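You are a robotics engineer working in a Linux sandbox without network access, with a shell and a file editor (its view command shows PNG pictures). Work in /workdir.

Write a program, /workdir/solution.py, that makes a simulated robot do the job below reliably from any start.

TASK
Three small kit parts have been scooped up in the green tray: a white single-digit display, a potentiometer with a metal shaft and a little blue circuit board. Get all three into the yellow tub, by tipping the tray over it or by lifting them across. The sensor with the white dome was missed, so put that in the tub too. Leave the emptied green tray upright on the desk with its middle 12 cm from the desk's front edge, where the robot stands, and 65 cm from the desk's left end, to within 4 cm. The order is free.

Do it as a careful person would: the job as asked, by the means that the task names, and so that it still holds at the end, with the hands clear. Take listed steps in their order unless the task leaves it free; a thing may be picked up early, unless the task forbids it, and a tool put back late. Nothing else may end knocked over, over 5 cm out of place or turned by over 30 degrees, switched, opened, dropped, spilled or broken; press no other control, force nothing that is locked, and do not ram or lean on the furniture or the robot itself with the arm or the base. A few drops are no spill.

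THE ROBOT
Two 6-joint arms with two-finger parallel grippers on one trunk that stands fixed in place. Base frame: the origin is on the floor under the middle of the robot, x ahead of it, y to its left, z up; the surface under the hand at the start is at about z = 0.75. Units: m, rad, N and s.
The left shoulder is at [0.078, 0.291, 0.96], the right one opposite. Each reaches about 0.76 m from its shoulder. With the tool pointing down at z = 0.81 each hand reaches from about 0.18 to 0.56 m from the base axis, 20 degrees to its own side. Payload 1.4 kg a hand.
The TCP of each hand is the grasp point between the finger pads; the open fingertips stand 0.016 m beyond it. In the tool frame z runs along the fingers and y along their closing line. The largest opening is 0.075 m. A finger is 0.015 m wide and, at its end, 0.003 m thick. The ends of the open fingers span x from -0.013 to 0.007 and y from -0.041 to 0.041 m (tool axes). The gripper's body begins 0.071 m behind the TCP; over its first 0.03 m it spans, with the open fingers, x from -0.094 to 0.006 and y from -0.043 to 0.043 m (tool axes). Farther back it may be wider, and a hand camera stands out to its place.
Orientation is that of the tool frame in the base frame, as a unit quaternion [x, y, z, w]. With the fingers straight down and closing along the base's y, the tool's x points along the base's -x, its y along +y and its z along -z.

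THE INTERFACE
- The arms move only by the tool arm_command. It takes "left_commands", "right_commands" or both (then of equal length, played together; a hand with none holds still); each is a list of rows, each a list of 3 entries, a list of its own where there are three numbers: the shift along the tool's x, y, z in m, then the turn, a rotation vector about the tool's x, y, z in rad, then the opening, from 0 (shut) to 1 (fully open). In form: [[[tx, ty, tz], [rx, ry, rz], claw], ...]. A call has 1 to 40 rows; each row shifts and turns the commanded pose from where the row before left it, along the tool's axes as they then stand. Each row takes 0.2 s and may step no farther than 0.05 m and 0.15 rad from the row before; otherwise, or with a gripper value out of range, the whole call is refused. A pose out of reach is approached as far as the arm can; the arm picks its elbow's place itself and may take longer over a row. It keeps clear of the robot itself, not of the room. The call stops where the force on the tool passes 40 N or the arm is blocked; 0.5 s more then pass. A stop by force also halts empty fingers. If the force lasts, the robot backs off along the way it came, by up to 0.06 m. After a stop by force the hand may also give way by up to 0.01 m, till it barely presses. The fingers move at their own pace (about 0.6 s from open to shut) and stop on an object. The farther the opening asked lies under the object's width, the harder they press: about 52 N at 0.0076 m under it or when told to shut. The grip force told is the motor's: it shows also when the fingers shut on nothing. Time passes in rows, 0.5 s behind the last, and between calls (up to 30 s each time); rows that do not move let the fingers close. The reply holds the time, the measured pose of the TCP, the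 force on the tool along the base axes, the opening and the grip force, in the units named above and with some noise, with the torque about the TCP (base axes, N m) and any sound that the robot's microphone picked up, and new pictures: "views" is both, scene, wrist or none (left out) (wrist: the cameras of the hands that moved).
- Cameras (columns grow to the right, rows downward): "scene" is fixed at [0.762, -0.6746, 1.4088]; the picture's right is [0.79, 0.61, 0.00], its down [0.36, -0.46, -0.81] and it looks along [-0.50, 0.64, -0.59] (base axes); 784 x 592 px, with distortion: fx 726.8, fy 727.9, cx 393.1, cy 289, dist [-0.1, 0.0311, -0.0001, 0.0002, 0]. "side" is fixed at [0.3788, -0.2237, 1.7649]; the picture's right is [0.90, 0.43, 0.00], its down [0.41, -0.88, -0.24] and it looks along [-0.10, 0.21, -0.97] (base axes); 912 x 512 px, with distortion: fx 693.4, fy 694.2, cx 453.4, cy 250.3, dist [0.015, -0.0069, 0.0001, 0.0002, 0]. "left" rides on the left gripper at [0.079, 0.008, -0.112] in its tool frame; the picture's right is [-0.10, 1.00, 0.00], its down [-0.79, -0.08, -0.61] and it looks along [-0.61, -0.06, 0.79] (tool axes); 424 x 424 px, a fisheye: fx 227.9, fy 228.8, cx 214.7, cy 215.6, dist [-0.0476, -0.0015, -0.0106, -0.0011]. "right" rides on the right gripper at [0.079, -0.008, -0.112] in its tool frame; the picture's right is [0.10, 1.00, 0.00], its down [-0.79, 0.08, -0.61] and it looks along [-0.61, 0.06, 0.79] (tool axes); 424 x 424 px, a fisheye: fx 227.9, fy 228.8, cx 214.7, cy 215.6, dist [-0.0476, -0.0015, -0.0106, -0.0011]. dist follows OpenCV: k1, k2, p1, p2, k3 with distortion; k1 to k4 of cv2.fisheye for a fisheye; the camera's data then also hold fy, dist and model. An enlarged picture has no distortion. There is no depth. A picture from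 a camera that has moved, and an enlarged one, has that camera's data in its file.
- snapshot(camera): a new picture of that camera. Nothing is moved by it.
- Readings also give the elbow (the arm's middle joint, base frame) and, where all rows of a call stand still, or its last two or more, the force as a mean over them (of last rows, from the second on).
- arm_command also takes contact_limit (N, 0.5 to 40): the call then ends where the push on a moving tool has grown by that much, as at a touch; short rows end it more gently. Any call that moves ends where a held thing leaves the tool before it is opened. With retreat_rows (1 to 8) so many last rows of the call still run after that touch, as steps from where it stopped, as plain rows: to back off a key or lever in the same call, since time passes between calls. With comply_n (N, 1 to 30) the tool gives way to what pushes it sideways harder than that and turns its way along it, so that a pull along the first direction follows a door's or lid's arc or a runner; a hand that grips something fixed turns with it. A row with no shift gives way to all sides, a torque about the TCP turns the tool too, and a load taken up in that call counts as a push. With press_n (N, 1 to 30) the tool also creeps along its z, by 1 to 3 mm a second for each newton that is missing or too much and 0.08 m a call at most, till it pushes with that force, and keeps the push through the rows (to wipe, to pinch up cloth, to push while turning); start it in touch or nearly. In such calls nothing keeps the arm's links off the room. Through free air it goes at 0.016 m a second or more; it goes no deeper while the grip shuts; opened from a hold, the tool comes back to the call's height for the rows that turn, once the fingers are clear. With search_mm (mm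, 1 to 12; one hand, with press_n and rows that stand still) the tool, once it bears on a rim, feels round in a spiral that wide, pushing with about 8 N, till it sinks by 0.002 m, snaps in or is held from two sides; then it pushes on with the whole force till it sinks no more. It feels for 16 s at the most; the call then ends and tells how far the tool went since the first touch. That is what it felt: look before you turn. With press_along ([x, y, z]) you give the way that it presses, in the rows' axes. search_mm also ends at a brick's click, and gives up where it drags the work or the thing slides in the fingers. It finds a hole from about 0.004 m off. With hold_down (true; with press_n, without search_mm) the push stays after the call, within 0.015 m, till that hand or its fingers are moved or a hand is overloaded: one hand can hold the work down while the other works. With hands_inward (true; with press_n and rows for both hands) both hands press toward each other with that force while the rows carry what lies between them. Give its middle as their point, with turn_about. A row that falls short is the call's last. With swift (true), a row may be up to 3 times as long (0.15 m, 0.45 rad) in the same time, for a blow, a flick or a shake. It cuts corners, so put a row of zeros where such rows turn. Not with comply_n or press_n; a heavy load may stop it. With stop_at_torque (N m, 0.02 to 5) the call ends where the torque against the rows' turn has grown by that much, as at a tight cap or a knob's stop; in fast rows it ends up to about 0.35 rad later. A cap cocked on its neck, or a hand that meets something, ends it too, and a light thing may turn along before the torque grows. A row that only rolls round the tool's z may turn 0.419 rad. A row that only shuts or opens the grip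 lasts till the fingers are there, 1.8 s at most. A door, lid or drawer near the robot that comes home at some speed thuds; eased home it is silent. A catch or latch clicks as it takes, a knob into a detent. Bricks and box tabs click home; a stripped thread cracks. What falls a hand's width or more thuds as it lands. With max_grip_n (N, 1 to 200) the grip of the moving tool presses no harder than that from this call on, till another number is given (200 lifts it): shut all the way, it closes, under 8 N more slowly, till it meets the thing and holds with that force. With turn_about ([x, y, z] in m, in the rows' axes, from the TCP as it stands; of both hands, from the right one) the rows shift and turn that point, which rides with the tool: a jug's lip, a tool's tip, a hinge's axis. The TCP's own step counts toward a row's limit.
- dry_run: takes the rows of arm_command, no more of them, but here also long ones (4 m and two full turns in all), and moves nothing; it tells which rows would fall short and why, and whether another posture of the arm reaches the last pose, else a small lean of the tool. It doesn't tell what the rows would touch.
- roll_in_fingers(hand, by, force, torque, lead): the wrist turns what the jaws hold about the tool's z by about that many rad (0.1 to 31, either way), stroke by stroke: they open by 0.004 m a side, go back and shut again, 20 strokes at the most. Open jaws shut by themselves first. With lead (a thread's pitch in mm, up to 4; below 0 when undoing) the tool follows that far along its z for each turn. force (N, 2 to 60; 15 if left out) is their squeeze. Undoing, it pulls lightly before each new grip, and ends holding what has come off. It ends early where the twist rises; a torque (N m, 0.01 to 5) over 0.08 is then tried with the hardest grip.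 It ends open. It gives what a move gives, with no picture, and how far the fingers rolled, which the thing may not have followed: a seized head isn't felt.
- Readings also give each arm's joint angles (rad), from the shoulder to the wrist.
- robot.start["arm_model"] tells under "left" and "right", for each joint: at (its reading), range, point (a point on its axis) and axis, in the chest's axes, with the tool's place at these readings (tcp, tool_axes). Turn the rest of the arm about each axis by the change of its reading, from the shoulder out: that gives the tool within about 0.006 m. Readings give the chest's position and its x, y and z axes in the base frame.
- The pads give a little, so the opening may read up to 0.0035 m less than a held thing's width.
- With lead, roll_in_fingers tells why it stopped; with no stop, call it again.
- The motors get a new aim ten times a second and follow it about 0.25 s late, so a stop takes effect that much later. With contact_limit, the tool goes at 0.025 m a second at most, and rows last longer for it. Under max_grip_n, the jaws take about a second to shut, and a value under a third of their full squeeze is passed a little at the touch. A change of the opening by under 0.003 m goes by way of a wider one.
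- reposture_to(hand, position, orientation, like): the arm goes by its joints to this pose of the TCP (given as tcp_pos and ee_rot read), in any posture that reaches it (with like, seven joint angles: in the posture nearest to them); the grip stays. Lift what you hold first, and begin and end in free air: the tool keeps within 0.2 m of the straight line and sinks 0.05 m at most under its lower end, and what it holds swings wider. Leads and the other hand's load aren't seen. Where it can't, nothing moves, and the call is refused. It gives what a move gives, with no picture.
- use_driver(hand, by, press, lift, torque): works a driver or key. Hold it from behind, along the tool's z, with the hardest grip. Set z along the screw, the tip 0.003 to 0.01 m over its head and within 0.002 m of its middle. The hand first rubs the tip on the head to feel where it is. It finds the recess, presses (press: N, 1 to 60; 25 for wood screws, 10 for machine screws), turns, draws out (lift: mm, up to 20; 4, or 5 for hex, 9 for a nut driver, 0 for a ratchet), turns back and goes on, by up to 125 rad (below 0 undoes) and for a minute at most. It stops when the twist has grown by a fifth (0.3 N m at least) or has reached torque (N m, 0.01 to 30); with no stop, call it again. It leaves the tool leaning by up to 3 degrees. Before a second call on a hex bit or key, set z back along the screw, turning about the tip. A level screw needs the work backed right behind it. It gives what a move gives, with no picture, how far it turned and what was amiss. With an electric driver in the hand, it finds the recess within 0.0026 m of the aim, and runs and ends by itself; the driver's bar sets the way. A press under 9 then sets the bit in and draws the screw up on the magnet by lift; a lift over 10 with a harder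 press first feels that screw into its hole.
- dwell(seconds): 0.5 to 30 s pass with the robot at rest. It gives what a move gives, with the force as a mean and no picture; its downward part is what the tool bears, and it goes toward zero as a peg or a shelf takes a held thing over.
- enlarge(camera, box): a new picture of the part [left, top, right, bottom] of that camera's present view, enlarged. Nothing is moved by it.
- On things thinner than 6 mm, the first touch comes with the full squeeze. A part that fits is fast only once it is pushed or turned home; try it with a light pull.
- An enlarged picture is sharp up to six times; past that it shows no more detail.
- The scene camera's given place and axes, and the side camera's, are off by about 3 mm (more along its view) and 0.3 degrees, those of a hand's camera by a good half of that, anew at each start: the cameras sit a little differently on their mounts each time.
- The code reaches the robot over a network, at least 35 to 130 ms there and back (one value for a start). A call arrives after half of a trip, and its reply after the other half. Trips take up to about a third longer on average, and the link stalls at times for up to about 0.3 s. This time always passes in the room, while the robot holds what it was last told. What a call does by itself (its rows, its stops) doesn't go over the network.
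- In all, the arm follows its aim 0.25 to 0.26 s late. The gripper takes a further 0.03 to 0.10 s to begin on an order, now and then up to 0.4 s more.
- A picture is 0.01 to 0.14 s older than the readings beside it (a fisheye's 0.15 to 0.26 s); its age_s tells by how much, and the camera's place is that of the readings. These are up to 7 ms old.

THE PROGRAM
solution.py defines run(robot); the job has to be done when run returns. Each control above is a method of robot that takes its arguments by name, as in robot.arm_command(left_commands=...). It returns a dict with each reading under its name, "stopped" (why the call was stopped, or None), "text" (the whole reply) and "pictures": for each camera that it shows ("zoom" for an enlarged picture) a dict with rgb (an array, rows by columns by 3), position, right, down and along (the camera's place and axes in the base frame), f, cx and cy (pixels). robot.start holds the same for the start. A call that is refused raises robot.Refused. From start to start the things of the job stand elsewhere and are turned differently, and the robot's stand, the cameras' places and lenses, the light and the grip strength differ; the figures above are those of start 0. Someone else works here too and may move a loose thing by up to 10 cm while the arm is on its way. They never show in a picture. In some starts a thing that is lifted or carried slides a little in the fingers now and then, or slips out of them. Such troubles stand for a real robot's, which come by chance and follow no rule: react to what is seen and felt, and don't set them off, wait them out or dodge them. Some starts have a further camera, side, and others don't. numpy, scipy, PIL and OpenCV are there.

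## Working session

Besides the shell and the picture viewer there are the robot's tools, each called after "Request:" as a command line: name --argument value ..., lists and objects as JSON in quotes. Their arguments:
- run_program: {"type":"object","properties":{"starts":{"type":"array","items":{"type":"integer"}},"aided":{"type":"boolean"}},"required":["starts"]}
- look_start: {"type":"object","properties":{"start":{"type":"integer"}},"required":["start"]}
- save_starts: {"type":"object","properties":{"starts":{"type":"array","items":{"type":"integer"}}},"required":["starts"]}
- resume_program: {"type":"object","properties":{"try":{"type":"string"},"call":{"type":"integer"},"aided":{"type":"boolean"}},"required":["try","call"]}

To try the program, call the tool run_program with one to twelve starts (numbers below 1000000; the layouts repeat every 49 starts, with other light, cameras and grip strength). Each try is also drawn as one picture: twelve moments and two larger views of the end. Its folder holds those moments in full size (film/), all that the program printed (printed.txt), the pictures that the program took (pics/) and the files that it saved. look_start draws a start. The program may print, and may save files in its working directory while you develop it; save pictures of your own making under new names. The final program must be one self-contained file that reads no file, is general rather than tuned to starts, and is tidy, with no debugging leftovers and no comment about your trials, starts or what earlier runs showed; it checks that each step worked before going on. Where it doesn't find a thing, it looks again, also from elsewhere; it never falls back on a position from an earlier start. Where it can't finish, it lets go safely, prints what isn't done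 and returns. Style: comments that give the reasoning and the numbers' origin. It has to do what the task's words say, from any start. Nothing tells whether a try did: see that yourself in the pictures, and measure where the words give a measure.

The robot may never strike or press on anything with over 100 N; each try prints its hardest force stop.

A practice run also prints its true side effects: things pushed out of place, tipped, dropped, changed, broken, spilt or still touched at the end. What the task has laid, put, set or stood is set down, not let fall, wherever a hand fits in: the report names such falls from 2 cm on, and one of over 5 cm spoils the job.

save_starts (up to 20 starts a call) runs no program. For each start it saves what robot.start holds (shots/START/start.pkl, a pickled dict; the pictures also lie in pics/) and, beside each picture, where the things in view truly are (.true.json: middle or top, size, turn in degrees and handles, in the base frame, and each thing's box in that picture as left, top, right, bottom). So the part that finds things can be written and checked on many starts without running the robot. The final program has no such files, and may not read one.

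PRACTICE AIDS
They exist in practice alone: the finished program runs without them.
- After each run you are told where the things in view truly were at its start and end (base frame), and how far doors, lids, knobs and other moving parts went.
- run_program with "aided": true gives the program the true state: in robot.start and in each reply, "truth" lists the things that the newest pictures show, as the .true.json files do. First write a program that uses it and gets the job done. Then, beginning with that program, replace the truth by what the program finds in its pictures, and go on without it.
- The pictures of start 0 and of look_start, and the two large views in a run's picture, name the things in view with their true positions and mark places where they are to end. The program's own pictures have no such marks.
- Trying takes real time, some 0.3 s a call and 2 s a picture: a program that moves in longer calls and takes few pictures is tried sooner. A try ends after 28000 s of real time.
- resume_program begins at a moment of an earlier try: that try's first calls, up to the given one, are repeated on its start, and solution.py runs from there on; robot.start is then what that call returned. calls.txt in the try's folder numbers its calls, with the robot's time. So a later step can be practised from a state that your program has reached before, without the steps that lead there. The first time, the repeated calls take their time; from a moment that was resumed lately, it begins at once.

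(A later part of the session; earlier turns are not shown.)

```bash
cd /workdir; cat src/c_bins.py src/c_desk.py
```

```text
from a_geom import *


# ---------------------------------------------------------------- tray and tub

# Outer sizes. `ridge` weighs red, green and blue so that the lit top of the rim stands
# out both from the shaded walls and from the wood. `period` is the turn that looks alike.
Kind = namedtuple('Kind', 'name length width height colour ridge period')
TRAY = Kind('green tray', 0.130, 0.090, 0.0242, 'green', (-0.7, 1.0, 0.0), np.pi)
TUB = Kind('yellow tub', 0.074, 0.074, 0.050, 'yellow', (0.5, 0.5, -1.0), np.pi / 2)
WALL = 0.002


class Bin:
    """The tray or the tub, standing upright on the desk; `rough` until its rim is fitted."""

    def __init__(self, kind, place, yaw, rough=False):
        self.kind, self.yaw, self.rough = kind, yaw, rough
        self.middle = np.array([place[0], place[1], DESK + kind.height])
        self.axes = rot(UP * yaw)
        self.half = np.array([kind.length, kind.width]) / 2

    def outside(self, points):
        """Level distance from the outer faces of the walls, negative within them."""
        return box_distance((points - self.middle) @ self.axes[:, :2], self.half)

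    def distance(self, points):
        """Distance from the walls."""
        level = abs(self.outside(points) + WALL / 2) - WALL / 2
        return extruded(level, points[..., 2] - self.middle[2])

    def corners(self, drop=0.0):
        signs = np.array([(1, 1), (-1, 1), (-1, -1), (1, -1)])
        return self.middle + (signs * self.half) @ self.axes[:, :2].T - UP * drop

    def rim(self):
        """Points along the rim's outer edge, short of the round corners, and their normals."""
        points, normals = [], []
        corners = self.corners()
        for first, second in zip(corners, np.roll(corners, -1, 0)):
            length = np.linalg.norm(second - first)
            along = (second - first) / length
            steps = np.arange(0.008, length - 0.0079, 0.003)
            points.append(first + steps[:, None] * along)
            normals.append(np.tile(np.cross(along, UP), (len(steps), 1)))
        return np.vstack(points), np.vstack(normals)

    def silhouette(self, view, chart, z):
        """The cells that the bin takes up in a view that is laid out at height z."""
        rays = np.vstack([self.corners(), self.corners(self.kind.height)]) - view.position
        cells = chart.index(view.position + rays * (z - view.position[2]) / rays[:, 2:])[:, ::-1]
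        mask = np.zeros(chart.xy.shape[:2], np.uint8)
        cv2.fillConvexPoly(mask, cv2.convexHull(np.int32(cells * 16)), 1, shift=4)
        return mask


class Hollow:
    """The inside of a bin. A hand that reaches into it cannot be on both sides of a wall,
    so all round the inside counts as solid."""

    def __init__(self, container):
        self.container = container

    def distance(self, points):
        return extruded(-self.container.outside(points) - WALL, points[..., 2] - self.container.middle[2])


def find_bin(view, kind):
    """The place where a patch of the bin's colour has the bin's outline, or None."""
    top = DESK + kind.height
    if view.position[2] < top + 0.03:
        return None
    colour = getattr(view.colours, kind.colour).astype(np.float32)
    # Wood speaks against the bin; other colours may be contents, a label or a finger.
    votes = colour - 0.9 * view.colours.wood - 0.1 * (1 - colour)
    spread = cv2.blur(view.sample(colour, WORKSPACE.at(top)),
                      (int(kind.width / WORKSPACE.cell),) * 2)
    best_score, best = 0.4, None
    for share, place in WORKSPACE.peaks(spread, 0.05, 3):
        if share < 0.3:
            break
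        chart = Chart(place, 0.14, 0.0015)
        plan, coloured = (view.sample(image, chart.at(top)) for image in (votes, colour))
        for yaw in np.arange(0, kind.period, np.radians(3)):
            shape = Bin(kind, place, yaw).silhouette(view, chart, top)
            ring = cv2.dilate(shape, chart.disc(0.012)) - shape
            scores = (cv2.filter2D(plan, -1, np.float32(shape), borderType=0)
                      - cv2.filter2D(coloured, -1, np.float32(ring), borderType=0)) / shape.sum()
            if scores.max() > best_score:
                best_score = scores.max()
                best = Bin(kind, chart.xy[np.unravel_index(scores.argmax(), scores.shape)], yaw, True)
    return best


def fit_rim(view, guess, level):
    """Fit the rim to the picture's ridges. Gives the turn about its middle, the shift and
    the share of the rim that was found. `level` is for a camera whose tilt is known."""
    ridge = ndimage.gaussian_filter(view.rgb @ np.float32(guess.kind.ridge), 0.7)
    points, normals = guess.rim()
    arms, ends = points - guess.middle, abs(normals @ guess.axes[:, 0]) > 0.5
    leeway = np.array([0.01, 0.01, 0.1, 0.02, 0.02, 0.0005] if level
                      else [0.1, 0.1, 0.1, 0.02, 0.02, 0.02])

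    def moved(motion, offsets):
        return guess.middle + motion[3:] + offsets @ rot(motion[:3]).T

    def refine(motion, reach):
        across = np.linspace(-reach, reach, 61)

        def step_at(depth):
            inner, outer = (view.sample(ridge, moved(motion, arms[:, None] + normals[:, None]
                                                     * (across[:, None] - depth + side)), np.nan)
                            for side in (-0.0004, 0.0004))
            return inner - outer

        # The rim's top is a stripe that is brighter than what lies on either side of it.
        # Where the outer wall is turned away, its edge against the desk is plainer still.
        rise, fall = step_at(0.0), -step_at(WALL)
        skyline = dot(view.position - moved(motion, arms), normals) < 0.003
        strength = np.nan_to_num(np.minimum(rise, fall) + 0.3 * (rise + fall)
                                 + skyline[:, None] * np.maximum(rise, 0))
        peak = strength.argmax(1)
        found = (strength.max(1) > 2) & (peak > 0) & (peak < len(across) - 1)
        if found.sum() < 20:
            return motion, 0.0
        on_rim = arms[found] + normals[found] * across[peak[found], None]
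        seen = view.project(moved(motion, on_rim))
        along = view.project(moved(motion, on_rim + 0.001 * np.cross(normals[found], UP))) - seen
        square = along[:, ::-1] * [1, -1] / (np.linalg.norm(along, axis=1, keepdims=True) + 1e-9)
        pixel = np.linalg.norm(guess.middle - view.position) / view.focal[0]

        def misfit(trial):
            off = dot(view.project(moved(trial, arms[found])) - seen, square) * pixel
            return np.r_[off, 0.0001 * trial / leeway]

        fit = least_squares(misfit, motion, loss='cauchy', f_scale=max(0.0001, reach / 15),
                            x_scale=leeway, max_nfev=6)
        # Two parallel sides alone would leave the bin free to slide along them.
        fitting = np.flatnonzero(found)[abs(fit.fun[:-6]) < 0.00025]
        return fit.x, min(sides[fitting].sum() / sides.sum() for sides in (ends, ~ends))

    tilts = [(0, 0)] if level else [(0, 0), (1, 0), (-1, 0), (0, 1), (0, -1)]
    best_motion, best_share = np.zeros(6), 0.0
    for tilt in tilts:
        motion = np.r_[0.08 * np.array(tilt), np.zeros(4)]
        for reach in (0.010, 0.006, 0.003, 0.0015, 0.001):
            motion, share = refine(motion, reach)
        if share > best_share:
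            best_motion, best_share = motion, share
        if share > 0.8:
            break
    return best_motion[:3], best_motion[3:], best_share


def refined(view, guess, enough):
    """The bin as a camera of known tilt shows it near a guess, if `enough` of its rim is found."""
    turned, shift, share = fit_rim(view, guess, level=True) if guess else (0, 0, 0)
    return Bin(guess.kind, guess.middle + shift, guess.yaw + turned[2]) if share > enough else None
from c_bins import *


# ---------------------------------------------------------------- the desk and what lies on it

class Heap:
    """Things known by the cells that they cover and a height that they stay under."""

    def __init__(self, chart, covered, top):
        self.chart, self.top = chart, top
        self.level = np.clip(chart.depth(~covered) - chart.depth(covered), -1, 1)

    def distance(self, points):
        return extruded(self.chart.read(self.level, points, 1.0), points[..., 2] - self.top)


class Part(Heap):
    """A small loose thing, known by its outline and its shades. None is over 17 mm high."""

    def __init__(self, chart, covered, floor, shade):
        super().__init__(chart, covered, floor + 0.017)
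        self.floor, self.area = floor, covered.sum() * chart.cell ** 2
        cells = chart.at(floor + 0.006)[covered]
        self.middle = cells.mean(0)
        # Each part is brightest where it is most solid: the display's body, the
        # potentiometer's can, the terminal block on the thin board.
        self.core = np.average(cells, 0, np.clip(shade[covered], 0.03, 1))
        # Their edges run square to each other, so four times their angle is alike for all.
        slopes = (ndimage.sobel(shade, 0) + 1j * ndimage.sobel(shade, 1))[chart.grow(covered, 0.002)]
        self.yaw = np.angle(np.sum(abs(slopes) ** 2 * np.exp(4j * np.angle(slopes)))) / 4
        edge = covered & ~chart.grow(covered, -chart.cell)
        self.cloud = np.vstack([chart.at(floor + z)[edge] for z in (0.004, 0.008, 0.012)])


def find_parts(view, chart, floor, region):
    """Small things that stand out from the plain surface that fills most of a region."""
    points = chart.at(floor + 0.006)
    region = region & view.shows(points)
    if region.sum() < 100:
        return []
    colours = view.colours
    plans = [view.sample(image, points) for image in (colours.red, colours.blue, colours.shade)]
    usual = [np.median(plan[region]) for plan in plans]
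    red, blue, shade = (plan - middle for plan, middle in zip(plans, usual))
    tint = unit(np.array(usual[:2]))
    # At a thing's edges the light changes by over 12 % a millimetre; a sheen has no edges.
    busy = region & (ndimage.gaussian_gradient_magnitude(shade, 0.7) > 0.12)
    smooth = np.float32(region & ~ndimage.binary_fill_holes(chart.grow(chart.grow(busy, 0.005), -0.003)))

    def past_sheen(plan):
        sheen = ndimage.gaussian_filter(plan * smooth, 6) / (ndimage.gaussian_filter(smooth, 6) + 1e-3)
        return plan - np.maximum(sheen, 0)

    # Shade makes a surface darker and its tint deeper, so that is no sign of a thing. A
    # paler tint, another tint or more light are; the limits lie just past what stains show.
    odd = region & ((past_sheen(-red * tint[0] - blue * tint[1]) > 0.18) | (past_sheen(shade) > 0.33)
                    | (abs(red * tint[1] - blue * tint[0]) > 0.32))
    odd = ndimage.binary_fill_holes(chart.grow(chart.grow(odd, 0.002), -0.002))
    # Things that touch are told apart by their thick middles; pins and shafts are thin.
    groups = ndimage.label(odd)[0]
    depth = cv2.GaussianBlur(chart.depth(odd), (0, 0), 1.0)
    cores = [core for core in chart.peaks(depth, 0.018, 8) if core[0] > 0.0025]
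    if not cores:
        return []
    remoteness = [np.where(groups == groups[tuple(np.int32(chart.index(place).round()))],
                           np.linalg.norm(chart.xy - place, axis=-1) - radius, 1.0)
                  for radius, place in cores]
    nearest, claimed = np.argmin(remoteness, 0), np.min(remoteness, 0) < 0.02
    return [Part(chart, claimed & (nearest == index), floor, shade) for index in range(len(cores))]


def open_floor(view, container):
    """A chart round a bin, and the cells of its floor that no wall hides."""
    chart = Chart(container.middle, 0.09, 0.001)
    points = chart.at(DESK + WALL + 0.006)
    mouth = view.on_plane(view.project(points), container.middle[2])
    return chart, np.maximum(container.outside(points), container.outside(mouth) + 0.001) < -WALL


def parts_in_tray(view, tray):
    chart, region = open_floor(view, tray)
    return find_parts(view, chart, DESK + WALL, region)


def filling(view, tub):
    """How much (m^2) of the tub's floor is covered."""
    chart, region = open_floor(view, tub)
    points = chart.at(DESK + WALL + 0.006)
    covered = view.sample(np.float32(view.colours.yellow), points) < 0.5
    return np.sum(covered & region & view.shows(points)) * chart.cell ** 2


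class Ground:
    """Where pictures have shown bare desk, and where the one high thing near the work, a
    whitish kit box. All else is taken for the mat and the flat packs that lie on it."""

    PACKS, BOX = DESK + 0.013, DESK + 0.039

    def __init__(self):
        self.bare = np.zeros(WORKSPACE.xy.shape[:2], bool)
        self.box = np.zeros_like(self.bare, np.uint8)

    def add(self, view):
        colours, grow = view.colours, WORKSPACE.grow
        wood = np.float32(colours.wood | colours.green | colours.yellow)
        bare = (view.sample(wood, WORKSPACE.at(DESK)) > 0.5) & view.shows(WORKSPACE.at(DESK))
        self.bare |= grow(grow(bare, -0.015), 0.015)

    def add_box(self, view):
        """The box stands where a wide patch is white both at its foot and at its rim."""
        colours, grow = view.colours, WORKSPACE.grow
        bright = colours.light > 1.45 * np.median(colours.light[colours.wood])
        white = np.float32(ndimage.binary_fill_holes(colours.grey & bright))
        box = np.all([view.sample(white, WORKSPACE.at(z)) > 0.5 for z in (DESK, self.BOX)], 0)
        patches, count = ndimage.label(grow(grow(box & ~self.bare, -0.03), 0.03))
        for index in range(1, count + 1):
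            corners = cv2.boxPoints(cv2.minAreaRect(np.argwhere(patches.T == index)))
            cv2.fillConvexPoly(self.box, np.int32(corners * 16), 1, shift=4)

    def behind_box(self, eye):
        """A place on the desk just beyond the box, as seen from `eye`, or None."""
        cells = WORKSPACE.at(DESK)[(self.box > 0) & ~self.bare]
        if not len(cells):
            return None
        middle = np.median(cells, 0)
        return middle + 0.15 * unit((middle - eye) * [1, 1, 0])

    def newcomers(self, view, before, bins):
        """Places of small things that lie on what was bare wood, or that an earlier picture
        from the same camera did not show."""
        points, grow, now = WORKSPACE.at(DESK + 0.008), WORKSPACE.grow, view.colours
        odd = grow(self.bare, -0.012) & (view.sample(np.float32(now.wood), points) < 0.5)
        if before:
            changes = [ndimage.gaussian_filter(getattr(now, name) - getattr(before.colours, name), 1.0)
                       for name in ('red', 'blue', 'shade')]
            odd |= view.sample(np.linalg.norm(changes, axis=0), points) > 0.3
        odd &= view.shows(WORKSPACE.at(DESK))
        for known in bins:
            odd &= ~grow(known.silhouette(view, WORKSPACE, DESK + 0.008), 0.004)
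        groups, count = ndimage.label(grow(grow(grow(odd, 0.003), -0.006), 0.003))
        # The things cover 2 to 8 cm^2, and look up to three times as large from aslant.
        return [points[groups == index].mean(0) for index in range(1, count + 1)
                if 1e-4 < np.sum(groups == index) * WORKSPACE.cell ** 2 < 25e-4]

    def heaps(self, free, thing=None):
        """The packs and the box, but for the cells known to be free and for the room round
        a thing that is to be taken."""
        grow = WORKSPACE.grow
        box = Heap(WORKSPACE, grow(self.box, 0.003) & ~self.bare, self.BOX)
        if thing is not None:
            free = free | (np.linalg.norm(WORKSPACE.xy - thing.middle[:2], axis=-1) < 0.035)
            # From afar the box is placed only to about 12 mm. It is taken to be that much
            # nearer, but no nearer than the corners of the largest thing, 22 mm from its middle.
            box.level -= min(0.012, WORKSPACE.read(box.level, thing.middle[None])[0] - 0.022)
        return [Heap(WORKSPACE, grow(grow(~self.bare & ~free, -0.009), 0.009), self.PACKS), box]


class Edge(namedtuple('Edge', 'inward point length')):
    """The desk's front edge: the heading that leads from it onto the desk, a point on it,
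    and the length (m) over which it showed."""

    def at(self, inward, left):
        return (self.point + np.multiply.outer(inward, heading(self.inward))
                + np.multiply.outer(left, heading(self.inward + np.pi / 2)))


def tints(view, near):
    """How much redder and how much deeper each pixel is than the wood round a place."""
    colours = view.colours
    red, blue = (ndimage.gaussian_filter(image, 1.0) for image in (colours.red, colours.blue))
    around = Chart(near, 0.15, 0.004).at(DESK)
    around = around[view.sample(np.float32(colours.wood), around) > 0.9]
    if len(around) < 50:
        return np.zeros_like(red), np.zeros_like(red)
    usual = np.median([view.sample(red, around), view.sample(blue, around)], 1)
    tint = unit(usual)
    return blue * tint[0] - red * tint[1], (red - usual[0]) * tint[0] + (blue - usual[1]) * tint[1]


def drop(profile, band):
    """By how much the mean over a band falls at each place along the first axis."""
    return ndimage.correlate1d(profile, np.repeat([1, 0, -1], [band, 1, band]) / band, 0)


def find_front(view, tray):
    """The straight line between tray and robot that best parts the desk from all else."""
    redder, deeper = tints(view, tray.middle)
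    # Floor and walls are yellower than the desk by 0.06 to 0.1, and the robot is far paler.
    desk = np.clip((redder + 0.07) / 0.06, 0, 1) * np.clip((deeper + 0.25) / 0.1, 0, 1)
    back, along = np.arange(0.02, 0.6, 0.003)[:, None], np.arange(-0.6, 0.6, 0.012)[:, None]

    def edge(inward):
        feet = np.r_[tray.middle[:2], DESK] - back * heading(inward)
        points = feet[:, None] + along * heading(inward + np.pi / 2)
        seen = ndimage.minimum_filter1d(view.shows(points), 17, 0, mode='constant')
        lengths = 0.012 * (drop(view.sample(desk, points), 8) * seen).sum(1)
        return Edge(inward, feet[lengths.argmax()], lengths.max())

    rough = max(map(edge, degrees(-72, 72, 4)), key=lambda one: one.length)
    return max(map(edge, rough.inward + degrees(-3, 3, 0.5)), key=lambda one: one.length)


def find_end(view, front, first, last):
    """How far left of the front edge's point the desk ends, or None. The wood's colour
    drifts with the light, so the end is the first sudden change along the bare front strip."""
    left = np.arange(first, last, 0.003)
    points = front.at(np.arange(0.02, 0.19, 0.005), left[:, None])
    redder, deeper = tints(view, front.at(0.15, first - 0.1))
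    # Beyond the end all is yellower, paler and lighter; together that makes 5 or more.
    wooden = view.sample(redder / 0.02 + deeper / 0.05 - view.colours.shade / 0.08, points)
    hiding = ndimage.binary_dilation(view.colours.green | view.colours.yellow | (view.hand > 0), iterations=4)
    seen = view.shows(points) & (view.sample(np.float32(hiding), points) < 0.5)
    seen &= seen.sum(1, keepdims=True) >= 10
    falls = np.nan_to_num(drop(np.ma.median(np.ma.array(wooden, mask=~seen), 1).filled(np.nan), 6))
    ends = left[(falls > 3) & (falls == ndimage.maximum_filter1d(falls, 11))]
    return ends[0] if len(ends) else None
```

```bash
cd /workdir; cat src/c_sensor.py src/d_plan.py
```

```text
from a_geom import *


# ---------------------------------------------------------------- the sensor

def rectangle(half_x, half_y, z, step=0.003):
    """Points round a level rectangle, and their outward normals."""
    points, normals = [], []
    for sign in (1, -1):
        for x in np.arange(step / 2, half_x, step):
            points += [(x, sign * half_y, z), (-x, sign * half_y, z)]
            normals += [(0, sign, 0)] * 2
        for y in np.arange(step / 2, half_y, step):
            points += [(sign * half_x, y, z), (sign * half_x, -y, z)]
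            normals += [(sign, 0, 0)] * 2
    return np.array(points), np.array(normals, float)


class Sensor:
    """The sensor on its feet: a green board that carries a white plinth and the dome.
    Its pose is the middle of the board's top, then its yaw. Sizes are from pictures."""

    BOARD = (0.012, 0.016)
    PLINTH, PLINTH_TOP = 0.0115, 0.0031
    DOME, DOME_MIDDLE = 0.0107, 0.003
    FEET = 0.0103
    STANDING = DESK + 0.002 + FEET
    TURNS = degrees(0, 165, 15)

    def __init__(self, pose, likeness):
        self.middle, self.yaw, self.likeness = pose[:3], pose[3], likeness

    @property
    def core(self):
        return self.middle + self.DOME_MIDDLE * UP

    @property
    def floor(self):
        return self.middle[2] - self.FEET

    @staticmethod
    def whiteness(view):
        return view.colours.grey * np.clip((view.colours.light - 40) / 30, 0, 1)

    @classmethod
    def score_turns(cls, view, places, reach, yaws):
        """For each place the best score, and the yaw that gives it."""
        scores = np.array([np.concatenate([
            cls.score(view, np.c_[some, np.full(len(some), yaw)], reach)
            for some in np.array_split(places, len(places) // 1000 + 1)]) for yaw in yaws])
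        return scores.max(0), yaws[scores.argmax(0)]

    @classmethod
    def score(cls, view, poses, reach):
        """How well the picture fits each pose, from 0 to 1: outlines that differ from what
        lies `reach` beside them, green at the board's ends, and a white dome."""
        middles, axes = poses[:, None, :3], rot(poses[:, 3:] * UP)
        # All is worked out in the sensor's own axes.
        eye = (view.position - middles) @ axes
        dome = cls.DOME_MIDDLE * UP
        sight = unit(dome - eye)
        level = unit(np.cross(sight, UP))

        def seen(image, points):
            return view.sample(image, middles + points @ np.swapaxes(axes, 1, 2))

        def past_dome(points):
            return np.linalg.norm(np.cross(dome - eye, unit(points - eye)), axis=-1) > cls.DOME + 3e-4

        def past(points, half, z):
            rays = points - eye
            crossing = points + rays * (z - points[..., 2:]) / rays[..., 2:]
            return (abs(crossing[..., :2]) > half).any(-1)

        def past_top(points):
            return past_dome(points) & past(points, cls.PLINTH, cls.PLINTH_TOP)

        def edge(points, normals, visible):
            """How much brighter the inside is, and how long each piece of edge looks."""
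            rays = unit(points - eye)
            along = np.cross(np.cross(normals, UP), rays)
            across = unit(along * np.sign(dot(along, normals))[..., None])
            return step(points, across), visible * np.linalg.norm(along, axis=-1)

        def step(points, across):
            return np.tanh(2.5 * (seen(view.colours.shade, points - reach * across)
                                  - seen(view.colours.shade, points + reach * across)))

        def mean(values, weights):
            return (values * weights).sum(1) / (weights.sum(1) + 1)

        board, board_normals = rectangle(*cls.BOARD, 0.0)
        plinth, plinth_normals = rectangle(cls.PLINTH, cls.PLINTH, cls.PLINTH_TOP)
        angles = degrees(-10, 190, 12.5)[:, None]
        radial = np.cos(angles) * level + np.sin(angles) * np.cross(level, sight)
        skyline = dome + cls.DOME * radial
        x, y, z, side = grid([-0.009, 0.009], [-0.013, 0.013], [-0.004, -0.0065, -0.009], [-1, 1])
        feet = np.stack([x, y, z], -1) + 0.002 * side[:, None] * level
        board_edge = edge(board, board_normals, past_top(board))
        plinth_edge = edge(plinth, plinth_normals, past_dome(plinth))
        # The plinth's sides and what lies behind the dome may be brighter or darker.
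        edges = mean(np.hstack([board_edge[0], abs(plinth_edge[0]), abs(step(skyline, radial)),
                                -step(feet, side[:, None] * level)]),
                     np.hstack([board_edge[1], plinth_edge[1],
                                past(skyline, cls.PLINTH, cls.PLINTH_TOP) & (skyline[..., 2] > cls.PLINTH_TOP),
                                past(feet, cls.BOARD, 0.0) & past(feet, cls.BOARD, -0.0016)]))
        ends = np.stack(grid([-0.009, -0.006, -0.003, 0.003, 0.006, 0.009], [-0.0137, 0.0137], [0]), -1)
        green = mean(seen(np.clip(-view.colours.red / 0.3, 0, 1), ends), past_top(ends))
        face = dome + np.hstack([0.004 * radial[:, ::4], 0.008 * radial[:, 2:-2:2]])
        white = seen(cls.whiteness(view), face).mean(1)
        return white * (0.6 * edges + 0.4 * green)

    @property
    def cloud(self):
        """Points on the board, the feet, the plinth and the dome."""
        turn, rise = grid(degrees(0, 337.5, 22.5), np.radians([10, 25, 45, 70]))
        dome = self.DOME * (heading(turn) * np.cos(rise)[:, None] + UP * np.sin(rise)[:, None])
        points = np.vstack([rectangle(*self.BOARD, 0.0)[0],
                            rectangle(0.010, 0.013, -0.006, 0.006)[0],
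                            rectangle(0.010, 0.013, -self.FEET, 0.012)[0],
                            rectangle(self.PLINTH, self.PLINTH, self.PLINTH_TOP)[0],
                            dome + self.DOME_MIDDLE * UP])
        return self.middle + points @ rot(self.yaw * UP).T


def fit_sensor(view, near, radius, yaw=None):
    """The sensor's best pose within `radius` of a place, from an enlarged picture. If its
    yaw is given, that and its distance are kept, and only its direction is measured."""
    sight = unit(near - view.position)
    level = unit(np.cross(sight, UP))
    directions = np.array([level, np.cross(level, sight), sight])
    steps = np.arange(-radius, radius + 1e-6, 0.002)
    places = near + np.stack(grid(steps, steps, [0.0]), -1) @ directions
    places = places[view.sample(Sensor.whiteness(view), places + 0.008 * UP) > 0.3]
    if not len(places):
        return Sensor(np.r_[near, 0], 0.0)
    free = yaw is None
    scores, yaws = Sensor.score_turns(view, places, 0.0015, Sensor.TURNS if free else np.array([yaw]))
    spread = np.diag([0.0, 0.0, 0.0, 0.1 * free])
    spread[:3, :3] = [[0.001], [0.001], [0.006 * free]] * directions
    fits = []
    for start in np.argsort(-scores)[:3]:
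        pose = np.r_[places[start], yaws[start]]
        for reach, scale in ((0.0007, 1.0), (0.00035, 0.4)):
            pose, likeness = climb(lambda poses: Sensor.score(view, poses, reach), pose, scale * spread, 4)
        fits.append(Sensor(pose, likeness))
    return max(fits, key=lambda fit: fit.likeness)


def sensor_candidates(view, count):
    """Places in a whole picture that may hold the sensor, the likeliest first."""
    points = WORKSPACE.at(Sensor.STANDING)
    white = view.sample(Sensor.whiteness(view), points + 0.008 * UP)
    # The dome is white all over, and what lies round it is not.
    spots = (cv2.blur(white, (3, 3)) > 0.6) & (cv2.blur(white, (15, 15)) < 0.8)
    scores = np.zeros_like(white)
    if spots.any():
        scores[spots] = Sensor.score_turns(view, points[spots], 0.002, Sensor.TURNS)[0]
    return [np.r_[place, Sensor.STANDING] for _, place in WORKSPACE.peaks(scores, 0.025, count)]
from b_arm import *
from c_desk import *
from c_sensor import *


# ---------------------------------------------------------------- keeping clear

PAD = np.array([-0.002, 0.0, 0.009])


def hand_shape(side):
    """Points on a shut hand in tool axes, each with the share of the half opening by which
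    it moves along y and the room that it should have."""
    points = []
    for z in np.r_[0.0145:-0.026:-0.004, -0.030:-0.061:-0.0075]:
        edge, thickness = np.interp(z, STATIONS, SLANTED_EDGE), np.interp(z, STATIONS, THICKNESS)
        for x in np.linspace(edge, 0.006, int((0.006 - edge) / 0.009) + 2):
            points += [(x, finger * y, z, finger) for finger in (1, -1) for y in (0, thickness)]
    # Nothing else may stand between the fingers either.
    points += [(x, 0, 0.0145, share) for x in (-0.005, 0.005) for share in np.linspace(-0.75, 0.75, 7)]
    x, y, z = grid(np.linspace(-0.094, 0.006, 8), np.linspace(-0.043, 0.043, 6), [-0.065, -0.1])
    points += list(zip(x, y, z, 0 * x))
    # The camera is a cube of 20 mm on a rod, 8 mm to the hand's own side.
    points += [(x, 0, -0.117, 0) for x in np.arange(0.02, 0.08, 0.01)]
    cube = np.stack(grid(*[[-0.01, 0.0, 0.01]] * 3), -1) @ rot([0, np.radians(37.6), 0])
    points += [(*point, 0) for point in cube + [0.085, 0.008 * side, -0.121]]
    points = np.array(points)
    # A wrong angle counts for more the farther a point is from the fingertips.
    room = np.interp(np.linalg.norm(points[:, :3] - PAD, axis=1), [0.0, 0.06], [0.004, 0.007])
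    return points[:, :3], points[:, 3], room


HANDS = {'left': hand_shape(1), 'right': hand_shape(-1)}


def tips_below(axes, opening):
    """How far the lowest corner of the fingertips lies under the TCP."""
    up = axes[..., 2, :]
    return (0.006 * abs(up[..., 0]) + (opening / 2 + 0.003) * abs(up[..., 1])
            - 0.0145 * up[..., 2])


def crowding(arm, obstacles, places, axes, openings, load=None):
    """For each pose, how much room (m) the hand and its load lack."""
    shape, shares, room = HANDS[arm.side]
    shape = np.tile(shape, (len(places), 1, 1))
    shape[..., 1] += np.multiply.outer(np.broadcast_to(openings, len(places)) / 2, shares)
    if load is not None:
        shape = np.concatenate([shape, np.tile(load, (len(places), 1, 1))], 1)
        room = np.r_[room, np.full(len(load), 0.006)]
    points, as_read = (at[:, None] + shape @ np.swapaxes(turned, 1, 2) for at, turned in (
        (places, axes), arm.chain.forward(arm.solve(places, axes))))
    # Going by its own readings, the robot will not bring a hand within 10 to 14 mm of itself.
    gap = np.minimum(robot_distance(as_read) - 0.008, points[..., 2] - DESK + 0.002)
    low = points[..., 2] < DESK + TUB.height + 0.015
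    for obstacle in obstacles:
        gap[low] = np.minimum(gap[low], obstacle.distance(points[low]))
    lack = np.maximum(room - gap, 0)
    # The sum tells a wall that cuts through the hand from one that only grazes it.
    return lack.max(1) + 0.03 * lack.sum(1)


def cheapest(costs, usable, extra):
    """The usable candidate with the least sum of its cost and a dearer `extra` cost,
    as (index, sum). Candidates that cannot win any more are not worked out."""
    order = np.flatnonzero(usable)[np.argsort(costs[usable])]
    best, least = None, np.inf
    for first in range(0, min(len(order), 6000), 150):
        batch = order[first:first + 150]
        if costs[batch[0]] >= least:
            break
        totals = costs[batch] + extra(batch)
        if totals.min() < least:
            best, least = batch[totals.argmin()], totals.min()
    return best, least


def travel(arm, obstacles, place, axes, load=None, speed=0.18, lifts=(0, 0.03, 0.06, 0.1, 0.16)):
    """Go to a pose by the lowest way that has room."""
    start = arm.poses(arm.joints)
    best, least = None, np.inf
    for lift in lifts:
        height = min(start[0][2], place[2]) + lift
        stops = [arm.joints]
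        stops += [arm.solve(np.r_[at[:2], height], turned)
                  for at, turned in (start, (place, axes)) if at[2] < height]
        stops.append(arm.solve(place, axes))
        path = np.vstack([arm.way(first, last) for first, last in zip(stops, stops[1:])])
        lack = crowding(arm, obstacles, *arm.poses(path), max(arm.width, arm.opening), load)
        excess = lack.max() - max(lack[0], lack[-1])
        if excess < least:
            best, least = path, excess
        if excess < 0.0005:
            break
    if least > 0.012:
        raise Trouble(f'the {arm.side} hand has no clear way')
    arm.follow(best, speed)
    if np.linalg.norm(arm.pose[0] - arm.poses(best[-1])[0]) > 0.03:
        raise Trouble(f'the {arm.side} hand did not get where it was sent')
    arm.anchor()


# ---------------------------------------------------------------- choosing poses

# Costs have no unit: 1 is a slight drawback, such as a millimetre of missing room.
Plan = namedtuple('Plan', 'cost place axes opening')
NO_PLAN = Plan(np.inf, None, None, None)
# The fingers run in to a grasp over the first length, and wait the second above its start.
RUN_IN, HOVER = 0.018, 0.028
# A load is lifted this far: 2 cm clear of the tub, the highest thing near.
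CARRY = TUB.height + 0.02


def shunned(axes, shun):
    """The cost of trying again along closing lines that have failed."""
    return sum(3 * (abs(axes[..., 1] @ failed) > np.cos(np.radians(12))) for failed in shun)


def plan_look(arm, obstacles, point, distance):
    """A pose from which the camera looks steeply down on a point, past the fingers."""
    yaw, tilt, aside, ahead = grid(degrees(-90, 90, 10), degrees(-21, 72, 3),
                                   [0.04, 0.02, 0.0, -0.02], distance + np.array([0, 0.03, 0.07]))
    axes = tool_axes(arm.bearing(point) + yaw, tilt)
    target = np.stack([aside, 0 * aside, ahead], -1)
    places = point - dot(axes, target[:, None])
    sight = dot(axes, (target - arm.eye.position)[:, None])
    slant = np.arccos(-sight[:, 2] / np.linalg.norm(sight, axis=1))
    around = point + 0.04 * heading(degrees(0, 345, 15))
    hidden = 1 - past_beam((point - sight)[:, None], around).mean(1)
    costs = (10 * abs(slant - 0.2) + 8 * abs(yaw) + abs(tilt) + 50 * (0.04 - aside)
             + 20 * (ahead - distance) + 50 * hidden)
    usable = arm.reaches(places, axes) & (places[:, 2] > DESK + 0.075)
    best, cost = cheapest(costs, usable, lambda k: 1000 * crowding(
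        arm, obstacles, places[k] - 0.015 * UP, axes[k], arm.FULL_OPENING))
    return NO_PLAN if best is None else Plan(cost, places[best], axes[best], arm.FULL_OPENING)


def plan_lookout(arm, front, points):
    """A high pose over the desk's front edge from which the camera sees two points."""
    bearing, span, height, turn, tilt = grid(degrees(-30, 80, 10), np.linspace(0.2, 0.55, 8),
                                             np.linspace(1.05, 1.2, 4), degrees(-45, 45, 15),
                                             degrees(-20, 20, 10))
    axes = tool_axes(front.inward + turn, tilt)
    places = arm.chain.base * [1, 1, 0] + span[:, None] * heading(bearing) + height[:, None] * UP
    sights = (points - places[:, None]) @ axes - arm.eye.position
    ahead, aside, down = np.moveaxis(sights * [-1, 1, 1], -1, 0)
    behind_fingers = (ahead > 0.45 * down) & (abs(aside) < 0.4 * down)
    near_border = np.maximum(np.arccos(unit(sights) @ arm.eye.axes[2]) - 0.8, 0)
    # High up and as far from one point as from the other, a wrong place matters least.
    costs = (10 * abs(np.diff(np.log(dot(sights, sights)))[:, 0]) - 10 * height + abs(tilt) + abs(turn)
             + 10 * abs((places - front.point) @ heading(front.inward) - 0.15)
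             + (5 * behind_fingers + 30 * near_border).sum(1))
    best = np.where(arm.spare(places, axes) > 0.2, costs, np.inf).argmin()
    # Shut, the fingers hide the least.
    return Plan(costs[best], places[best], axes[best], 0.004)


def best_plan(arm, obstacles, propose, axes, steps, load=None):
    """The cheapest plan that `propose` makes of a row of numbers. Each third of the grid
    with these `axes` gives its best row, which is then improved by about the given steps."""
    def lack(plans, k=slice(None)):
        return 1000 * crowding(arm, obstacles, plans.place[k], plans.axes[k], plans.opening[k], load)

    def score(rows):
        plans = propose(*rows.T)
        return -plans.cost - lack(plans)

    starts = []
    for rows in np.array_split(np.stack(grid(*axes), -1), 3):
        plans = propose(*rows.T)
        index, cost = cheapest(plans.cost, np.isfinite(plans.cost), partial(lack, plans))
        if index is not None:
            starts.append((cost, rows[index]))
    best = NO_PLAN
    for cost, row in sorted(starts, key=lambda start: start[0]):
        # Climbing seldom takes more than two thirds off a cost.
        if cost < 3 * best.cost - 3:
            row, value = climb(score, row, np.diag(steps), rounds=8, count=200)
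            if -value < best.cost:
                best = Plan(-value, *(field[0] for field in propose(*row[:, None])[1:]))
    return best


def plan_grasp(arm, obstacles, thing, shun=(), like=None):
    """A pinch across a small thing: if possible not along a closing line in `shun`, and
    with the tool's axes much `like` the given ones."""
    middle = thing.core
    narrowest = np.ptp(thing.cloud @ heading(degrees(0, 178, 2)).T, axis=0).min()

    def propose(yaw, tilt, roll, ahead, play, clear):
        # The play on either side and the tips' height cover the errors of sight and of aim.
        play, clear = np.clip(play, 0.004, 0.007), np.clip(clear, 0.0, 0.002)
        axes = tool_axes(arm.bearing(middle) + yaw, tilt, roll)
        closing = axes[..., 1]
        low, high = (edge((thing.cloud - middle) @ closing.T, 0) for edge in (np.min, np.max))
        openings = np.minimum(high - low + 2 * play, arm.FULL_OPENING)
        forward = unit(np.cross(closing, UP))
        upward = np.cross(forward, closing)
        places = middle + closing * (low + high)[:, None] / 2 + forward * ahead[:, None] - axes @ PAD
        sunk = thing.floor + clear + tips_below(axes, openings) - places[:, 2]
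        places += upward * (sunk / upward[:, 2])[:, None]
        slope = np.degrees(abs(np.arcsin(closing[:, 2])))
        askew = np.degrees(abs(wrap(np.arctan2(closing[:, 1], closing[:, 0]) - thing.yaw, np.pi / 2)))
        # Pads that do not reach some way past the thing's middle squeeze it away; under their
        # straight edge it is drawn nearer instead, so that edge needs 3 mm less.
        x, _, z = np.einsum('ni,nij->jn', middle - places, axes)
        cover = np.min([STATIONS[-1] - z, 0.009 - x, 0.75 * (x - np.interp(z, STATIONS, SLANTED_EDGE))], 0)
        # Pads hold best on flat sides and with a level closing line; the less they reach past
        # a thing, the less they can meet; at 15 degrees of lean their wedge stands upright.
        costs = (250 * (high - low - narrowest) + 0.12 * askew + 0.2 * slope
                 + 1e6 * np.maximum(0.0055 - cover, 0) ** 2 + 1000 * (0.009 - play - clear)
                 + 150 * abs(ahead + 0.008) + 3 * abs(tilt - np.radians(15)) + 0.7 * abs(yaw)
                 + shunned(axes, shun))
        if like is not None:
            costs += 15 * np.linalg.norm(axes - like, axis=(1, 2))
        # The farthest things can only be had with the elbow at its limit.
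        spare = arm.spare(places, axes)
        costs += np.where(spare > 0.025, 8 * np.maximum(0.25 - spare, 0), np.inf)
        return Plan(costs, places, axes, openings)

    return best_plan(arm, obstacles, propose,
                     (degrees(-105, 105, 7.5), degrees(0, 63, 3), degrees(-40, 40, 10),
                      [-0.007, -0.002, 0.003], [0.006], [0.002]), [0.06, 0.04, 0.06, 0.002, 0.001, 0.001])


def plan_release(arm, obstacles, tub, load, opening, taken=(), shun=()):
    """A pose that holds the load (points in tool axes) just over the tub's floor, away
    from the spots that are `taken` and, if possible, from the closing lines in `shun`."""
    # Where things lie already, the load stays a little higher, so as not to press on them.
    least_gap = 0.012 if taken else 0.007

    def propose(yaw, tilt, lean, along, across, gap):
        gap, facing = np.clip(gap, least_gap, 0.03), arm.bearing(tub.middle) + yaw
        axes = rot(lean[:, None] * heading(facing)) @ tool_axes(facing, tilt)
        spots = tub.middle + heading(facing) * along[:, None] + heading(facing + np.pi / 2) * across[:, None]
        places = spots - axes @ load.mean(0)
        below = np.maximum(-(axes[:, 2] @ load.T).min(1), tips_below(axes, opening))
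        places[:, 2] = DESK + WALL + gap + below
        # From 2 cm on, a thing is dropped rather than set down.
        costs = (3 * abs(tilt - np.radians(15)) + 0.7 * abs(yaw) + 5 * abs(lean) + 200 * (gap - least_gap)
                 + 800 * np.maximum(gap - 0.016, 0) + shunned(axes, shun))
        for spot in taken or [tub.middle]:
            costs += 100 * np.maximum(0.025 - np.linalg.norm(spots - spot, axis=1), 0)
        usable = arm.reaches(places, axes) & arm.reaches(places + CARRY * UP, axes)
        # The fingers are made wider than they are, to keep them well off the walls.
        return Plan(np.where(usable, costs, np.inf), places, axes, np.full(len(yaw), opening + 0.004))

    plan = best_plan(arm, [*obstacles, Hollow(tub)], propose,
                     (degrees(-105, 105, 10), degrees(-10, 50, 10), degrees(-15, 15, 15),
                      [-0.016, -0.008, 0.0, 0.01], [-0.008, 0.0, 0.008], [0.014]),
                     [0.1, 0.08, 0.08, 0.004, 0.004, 0.003], load)
    return plan._replace(opening=opening)


def plan_shift(arm, obstacles, contents, tray, goal):
    """Where to pinch a wall of the tray and where to set it down, as two plans."""
    opening = 0.020
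    wall, slide, flip, tilt, turn, goal_x, goal_y = grid(
        np.arange(4), [-0.025, 0.0, 0.025], [0, np.pi], degrees(0, 54, 3), degrees(-30, 30, 15),
        [-0.012, 0.0, 0.012], [-0.012, 0.0, 0.012])
    normal = tray.yaw + wall * np.pi / 2
    yaw = normal + np.pi / 2 + flip
    grips = (heading(normal) * (tray.half[wall % 2] - WALL / 2)[:, None]
             + heading(normal + np.pi / 2) * slide[:, None])
    axes, end_axes = tool_axes(yaw, tilt), tool_axes(yaw + turn, tilt)
    places = tray.middle + grips - axes @ PAD
    # The tips go 15 mm down the 22 mm of the wall's inside.
    places[:, 2] = tray.middle[2] - 0.015 + tips_below(axes, opening)
    goals = np.stack([goal[0] + goal_x, goal[1] + goal_y, 0 * turn + tray.middle[2]], -1)
    ends = goals + dot(rot(turn[:, None] * UP), (places - tray.middle)[:, None])
    costs = (3 * abs(tilt - np.radians(15)) + 4 * abs(turn) + 60 * abs(slide) + (wall % 2 == 0)
             + 300 * np.hypot(goal_x, goal_y) + 0.7 * abs(wrap(yaw - arm.bearing(tray.middle))))
    usable = np.all([arm.reaches(at + lift * UP, turned) for lift in (0, RUN_IN + HOVER)
                     for at, turned in ((places, axes), (ends, end_axes))], 0)
    rim = tray.rim()[0] - tray.middle

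    def lack(k):
        outline = goals[k, None] + rim @ np.swapaxes(rot(turn[k, None] * UP), 1, 2) - 0.015 * UP
        gap = np.min([obstacle.distance(outline).min(1) for obstacle in obstacles], 0)
        return (1000 * crowding(arm, obstacles + contents, places[k], axes[k], opening)
                + 1000 * crowding(arm, obstacles, ends[k], end_axes[k], opening)
                + 300 * np.maximum(0.02 - gap, 0))

    best, cost = cheapest(costs, usable, lack)
    if best is None:
        return NO_PLAN, NO_PLAN
    return (Plan(cost, places[best], axes[best], opening),
            Plan(cost, ends[best], end_axes[best], opening))
```

```bash
cd /workdir; sed -n 1,310p src/f_job.py
```

```text
from d_plan import *


# ---------------------------------------------------------------- knowing the room

# Where a search starts if nothing speaks for another place.
AHEAD = np.array([0.3, 0.0, DESK])


class Bench:
    """The two arms, and what their pictures and the fixed cameras have shown."""

    def __init__(self, robot):
        self.robot = robot
        self.arms = [Arm(robot, 'left'), Arm(robot, 'right')]
        pictures = robot.start['pictures']
        # The camera that looks down most steeply comes first.
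        self.cameras = sorted(set(pictures) - {'left', 'right'}, key=lambda name: pictures[name]['along'][2])
        self.fixed, self.bins, self.ground = {}, {}, Ground()
        self.unseen = False

    def clutter(self, around=None):
        cells = WORKSPACE.at(DESK)
        free = np.zeros(cells.shape[:2], bool)
        for known in self.bins.values():
            free |= known.outside(cells) < 0.008
        return self.ground.heaps(free, around)

    def obstacles(self, around=None):
        return [*self.clutter(around), *self.bins.values()]

    def park(self, arm):
        """Beside its own shoulder a hand is clear of the other arm and of the cameras."""
        bearing = arm.outward * np.radians(50)
        place = arm.chain.base * [1, 1, 0] + 0.25 * heading(bearing) + 0.96 * UP
        at, axes = arm.pose
        if arm.span(at) < 0.22 and at[2] > 0.85:
            # Folded so tightly, the hand would sweep its camera through the shoulder.
            arm.glide(at + 0.08 * heading(arm.bearing(at)) + 0.04 * UP, axes, speed=0.12)
        if np.linalg.norm(at - place) > 0.03:
            travel(arm, self.obstacles(), place, tool_axes(bearing, np.radians(20)))

    def use(self, arm):
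        """Give one arm the room, and learn its errors if they are not known yet."""
        for other in self.arms:
            if other is not arm:
                self.park(other)
        if not arm.sightings:
            self.park(arm)
            arm.fingers(arm.FULL_OPENING)
            arm.check_eye()
            for kind in sorted((TRAY, TUB), key=lambda kind: kind not in self.bins):
                # Either bin will do, should the other be too far from this arm.
                with suppress(Trouble):
                    self.inspect(arm, kind)
                    self.ground.add(arm.look())
            if not arm.sightings:
                raise Trouble(f'the {arm.side} hand saw neither tray nor tub from close by')
        return arm

    def look_from_above(self, arm, point, distance=0.09):
        plan = plan_look(arm, self.obstacles(), point, distance)
        if plan.place is None:
            raise Trouble(f'the {arm.side} hand cannot get over what it is to look at')
        if arm.opening:
            arm.opening = plan.opening
        travel(arm, self.obstacles(), plan.place, plan.axes)

    def enlarge(self, name, point, radius):
        return take_picture(self.robot, name, self.fixed[name].box_around(point, radius))

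    def sweep(self, arm, near):
        """Whole pictures from a hand, over those six places within its reach that are
        nearest to a point. Each picture shows 0.2 m round its place, so they overlap."""
        x, y, z = grid([0.28, 0.44, 0.6], [-0.12, 0.06, 0.25, 0.45], [DESK])
        places = np.c_[x, arm.outward * y, z]
        for place in places[np.argsort(np.linalg.norm(places - near, axis=1))[:6]]:
            self.look_from_above(arm, place, 0.2)
            yield arm.look()

    def vantages(self, near):
        """Whole pictures from ever more places, each with its camera's name and the means
        to enlarge it."""
        self.survey()
        for name, view in self.fixed.items():
            yield name, view, partial(self.enlarge, name)
        for arm in sorted(self.arms, key=lambda arm: arm.span(near)):
            for view in self.sweep(self.use(arm), near):
                yield arm.side, view, arm.look

    def survey(self):
        """With the arms out of the way, find tray and tub from the fixed cameras."""
        for arm in self.arms:
            self.park(arm)
        self.fixed = {name: take_picture(self.robot, name) for name in self.cameras}
        for kind in (TRAY, TUB):
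            best = 0.3
            for name, view in self.fixed.items():
                guess = find_bin(view, kind)
                if guess:
                    zoom = self.enlarge(name, guess.middle, kind.length / 2 + 0.04)
                    turn, shift, share = fit_rim(zoom, guess, level=True)
                    if share > best:
                        best, self.bins[kind] = share, Bin(kind, guess.middle + shift, guess.yaw + turn[2])
                if best > 0.7:
                    break

    def search(self, arm, kind):
        """Find a bin that is not where it was, or that the fixed cameras did not show."""
        def views():
            yield arm.look()
            yield from (take_picture(self.robot, name) for name in self.cameras)
            yield from self.sweep(arm, self.bins[kind].middle if kind in self.bins else AHEAD)

        found = next(filter(None, (find_bin(view, kind) for view in views())), None)
        if not found:
            raise Trouble(f'the {kind.name} is out of sight')
        self.bins[kind] = found

    def inspect(self, arm, kind):
        """Look closely at a bin. Gives the picture, in which the bin shows at its known place."""
        for attempt in range(4):
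            if attempt or kind not in self.bins:
                self.search(arm, kind)
            self.look_from_above(arm, self.bins[kind].middle)
            view = arm.look(self.bins[kind].middle, kind.length / 2 + 0.04)
            guess = find_bin(view, kind)
            if not guess:
                continue
            turned, shift, share = fit_rim(view, guess, level=False)
            # It takes most of the rim to tell a tilt of the hand from a shift of the bin.
            if share > (0.7 if arm.sightings else 0.5):
                self.calibrate(arm, view, kind, guess.middle + shift, rot(turned) @ guess.axes)
                return view
            if arm.sightings and (found := refined(view, guess, 0.3)):
                self.bins[kind] = found
                return view
        raise Trouble(f'the {kind.name} was not seen from close by')

    def calibrate(self, arm, view, kind, middle, axes):
        """Learn both the arm's error and a bin's place from how its rim seems to lie."""
        known, yaw = self.bins[kind], np.arctan2(axes[1, 0], axes[0, 0])
        twist = wrap(known.yaw - yaw, kind.period)
        # A difference within the arm's likely error is put down to the arm, a larger one
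        # to the bin having been moved. Its height and its level rim hold either way.
        slack = 1.0 if arm.sightings else 3.0
        unmoved = (not known.rough and np.linalg.norm(middle - known.middle) < 0.014 * slack
                   and abs(twist) < np.radians(4) * slack)
        true = Bin(kind, known.middle, yaw + twist) if unmoved else Bin(kind, middle, yaw)
        place, tool = arm.pose
        righting = true.axes @ axes.T
        doubt = np.array([0.008, 0.008, 0.02, 0.004, 0.004, 0.001])
        if not unmoved:
            doubt[2:5] = 1.0
        arm.learn(righting, true.middle + righting @ (place - middle) - place, doubt)
        change = arm.pose[1] @ tool.T
        long_side = change @ axes[:, 0]
        found = Bin(kind, arm.pose[0] + change @ (middle - place), np.arctan2(long_side[1], long_side[0]))
        view.move(found.axes @ axes.T, found.middle - middle, middle)
        self.bins[kind] = found

    def glance(self, arm, kind):
        """A bin as it shows from where the hand is, or None."""
        known = self.bins[kind]
        view = arm.look(known.middle, kind.length / 2 + 0.04)
        # Fingers and beam hide much of the rim, so a fifth has to do at the known place.
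        return refined(view, known, 0.2) or refined(view, find_bin(view, kind), 0.4)

    def confirm(self, arm, kind, plan):
        """Check that a bin has not been moved while the hand came. Gives the plan, moved
        along by what small difference there is, or None if the bin needs a new look."""
        known, found = self.bins[kind], self.glance(arm, kind)
        # If that new look has just been had, the rim cannot be seen from here at all.
        hidden, self.unseen = self.unseen, not found
        if not found:
            return plan if hidden else None
        self.bins[kind] = found
        twist = wrap(found.yaw - known.yaw, kind.period)
        if np.linalg.norm(found.middle - known.middle) + kind.length / 2 * abs(twist) > 0.012:
            return None
        turn = rot(twist * UP)
        return plan._replace(place=found.middle + turn @ (plan.place - known.middle), axes=turn @ plan.axes)

    def lookout(self, arm, front, expected):
        """Go between the tray and where the desk's end is expected. Gives the means to take
        pictures there, or None. Their camera is turned until the tray shows in its known
        place, so the hand's own tilt drops out."""
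        tray = self.bins[TRAY]
        plan = plan_lookout(arm, front, np.array([tray.middle, front.at(0.08, expected)]))
        arm.opening = plan.opening
        travel(arm, self.obstacles(), plan.place, plan.axes)
        eye = arm.look()
        seen = find_bin(eye, TRAY)
        if not seen:
            return None
        turn = np.cross(*unit(np.array([seen.middle, tray.middle]) - eye.position))

        def look(*around):
            view = arm.look(*around)
            view.move(rot(turn), np.zeros(3), view.position)
            return view

        return look if np.linalg.norm(turn) < np.radians(3) else None


# ---------------------------------------------------------------- the job

FROM_FRONT, FROM_LEFT, PARTS = 0.12, 0.65, 3
# Shut jaws that read less than this hold none of the small things.
EMPTY = 0.003
# What a hand has taken: its points in tool axes and the grasp that took it.
Load = namedtuple('Load', 'arm points grasp is_sensor')


def apart(places, others):
    return [place for place in places if all(np.linalg.norm(place - other) > 0.02 for other in others)]


class Job(Bench):
    def __init__(self, robot):
        super().__init__(robot)
        self.goal = self.sensor = self.parts = self.carrier = None
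        self.load = self.let_go = self.last_touch = None
        self.parts_done, self.sensor_done, self.sensor_touched = 0, False, False
        self.filled, self.spots, self.shun = 0.0, [], []
        self.not_sensor, self.not_stray = [], []
        self.before = {}
        self.shaken, self.checked, self.tries = False, False, Counter()

    def begin(self):
        self.survey()
        for view in self.fixed.values():
            self.ground.add(view)
            self.ground.add_box(view)
        self.before = self.fixed

    # The tray

    def find_goal(self):
        """Measure the tray's goal from the desk's edges; two pictures must agree on the end."""
        arm = self.use(self.arms[0])

        def front_in(views):
            # Chance lines, such as the side of a thing on the desk, are under 0.25 m long.
            edges = [find_front(view, self.bins[TRAY]) for view in views]
            return max((edge for edge in edges if edge.length > 0.3),
                       key=lambda edge: edge.length, default=None)

        front, goals = front_in(self.fixed.values()), []
        for expected in FROM_LEFT + np.array([0.05, -0.1, 0.2, -0.25, 0.0]):
            square_on = Edge(0.0, np.r_[self.bins[TRAY].middle[:2] - [0.2, 0], DESK], 0.0)
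            look = self.lookout(arm, front or square_on, expected)
            view = look and look()
            front = front or (view and front_in([view]))
            end = view and front and find_end(view, front, 0.15, 1.2)
            if not end:
                self.inspect(arm, TRAY)
                continue
            # Blur lets the bright floor eat a pixel or two into the desk, less so when enlarged.
            end = find_end(look(front.at(0.1, end), 0.13), front, end - 0.05, end + 0.06) or end
            goal = front.at(FROM_FRONT, end - FROM_LEFT)
            for other in goals:
                if np.linalg.norm(goal - other) < 0.025:
                    self.goal = (goal + other) / 2
                    return
            goals.append(goal)
        raise Trouble("the desk's edges were not seen")

    def tray_off(self):
        return np.linalg.norm((self.bins[TRAY].middle - self.goal)[:2])

    def hover(self, arm, plan, obstacles):
        """Wait over the start of the run-in. From there on shoulder and elbow each keep
        turning one way, which makes their friction foreseeable."""
        arm.opening = plan.opening
        travel(arm, obstacles, plan.place - RUN_IN * plan.axes[:, 2] + HOVER * UP, plan.axes)

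    def approach(self, arm, plan, start=None):
        """Come in two stages, so that the hand is in line before it is among things; unless
        told otherwise it runs in along its fingers. Tells how far short it stayed."""
        start = plan.place - RUN_IN * plan.axes[:, 2] if start is None else start
        arm.glide(start, plan.axes)
        arm.anchor()
        arm.settle(start, plan.axes)
        arm.anchor()
        arm.glide(plan.place, plan.axes, speed=0.03)
        # More than friction explains, and it has met something: then it must not push on.
        short = np.linalg.norm(arm.pose[0] - plan.place)
        if short > 0.003 + 0.014 * arm.span(plan.place):
            return short
        return arm.settle(plan.place, plan.axes)

    def shift_tray(self):
        """Pinch a wall and carry the tray to its goal, just clear of the desk."""
        def plans(arm):
            return plan_shift(arm, [*self.clutter(), self.bins[TUB]], self.parts or [],
                              self.bins[TRAY], self.goal)

        arm = self.use(min(self.arms, key=lambda arm: plans(arm)[0].cost + 8 * arm.span(self.goal)))
        self.parts = parts_in_tray(self.inspect(arm, TRAY), self.bins[TRAY])
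        pinch, end = plans(arm)
        if pinch.place is None:
            raise Trouble('the tray is out of reach')
        self.hover(arm, pinch, self.obstacles())
        pinch, tray = self.confirm(arm, TRAY, pinch), self.bins[TRAY]
        if not pinch:
            return
        if self.approach(arm, pinch) > 0.007:
            raise Trouble("the fingers did not get over the tray's wall")
        if not 0.0004 < arm.fingers(0.0, max_grip_n=35) < 0.005:
```

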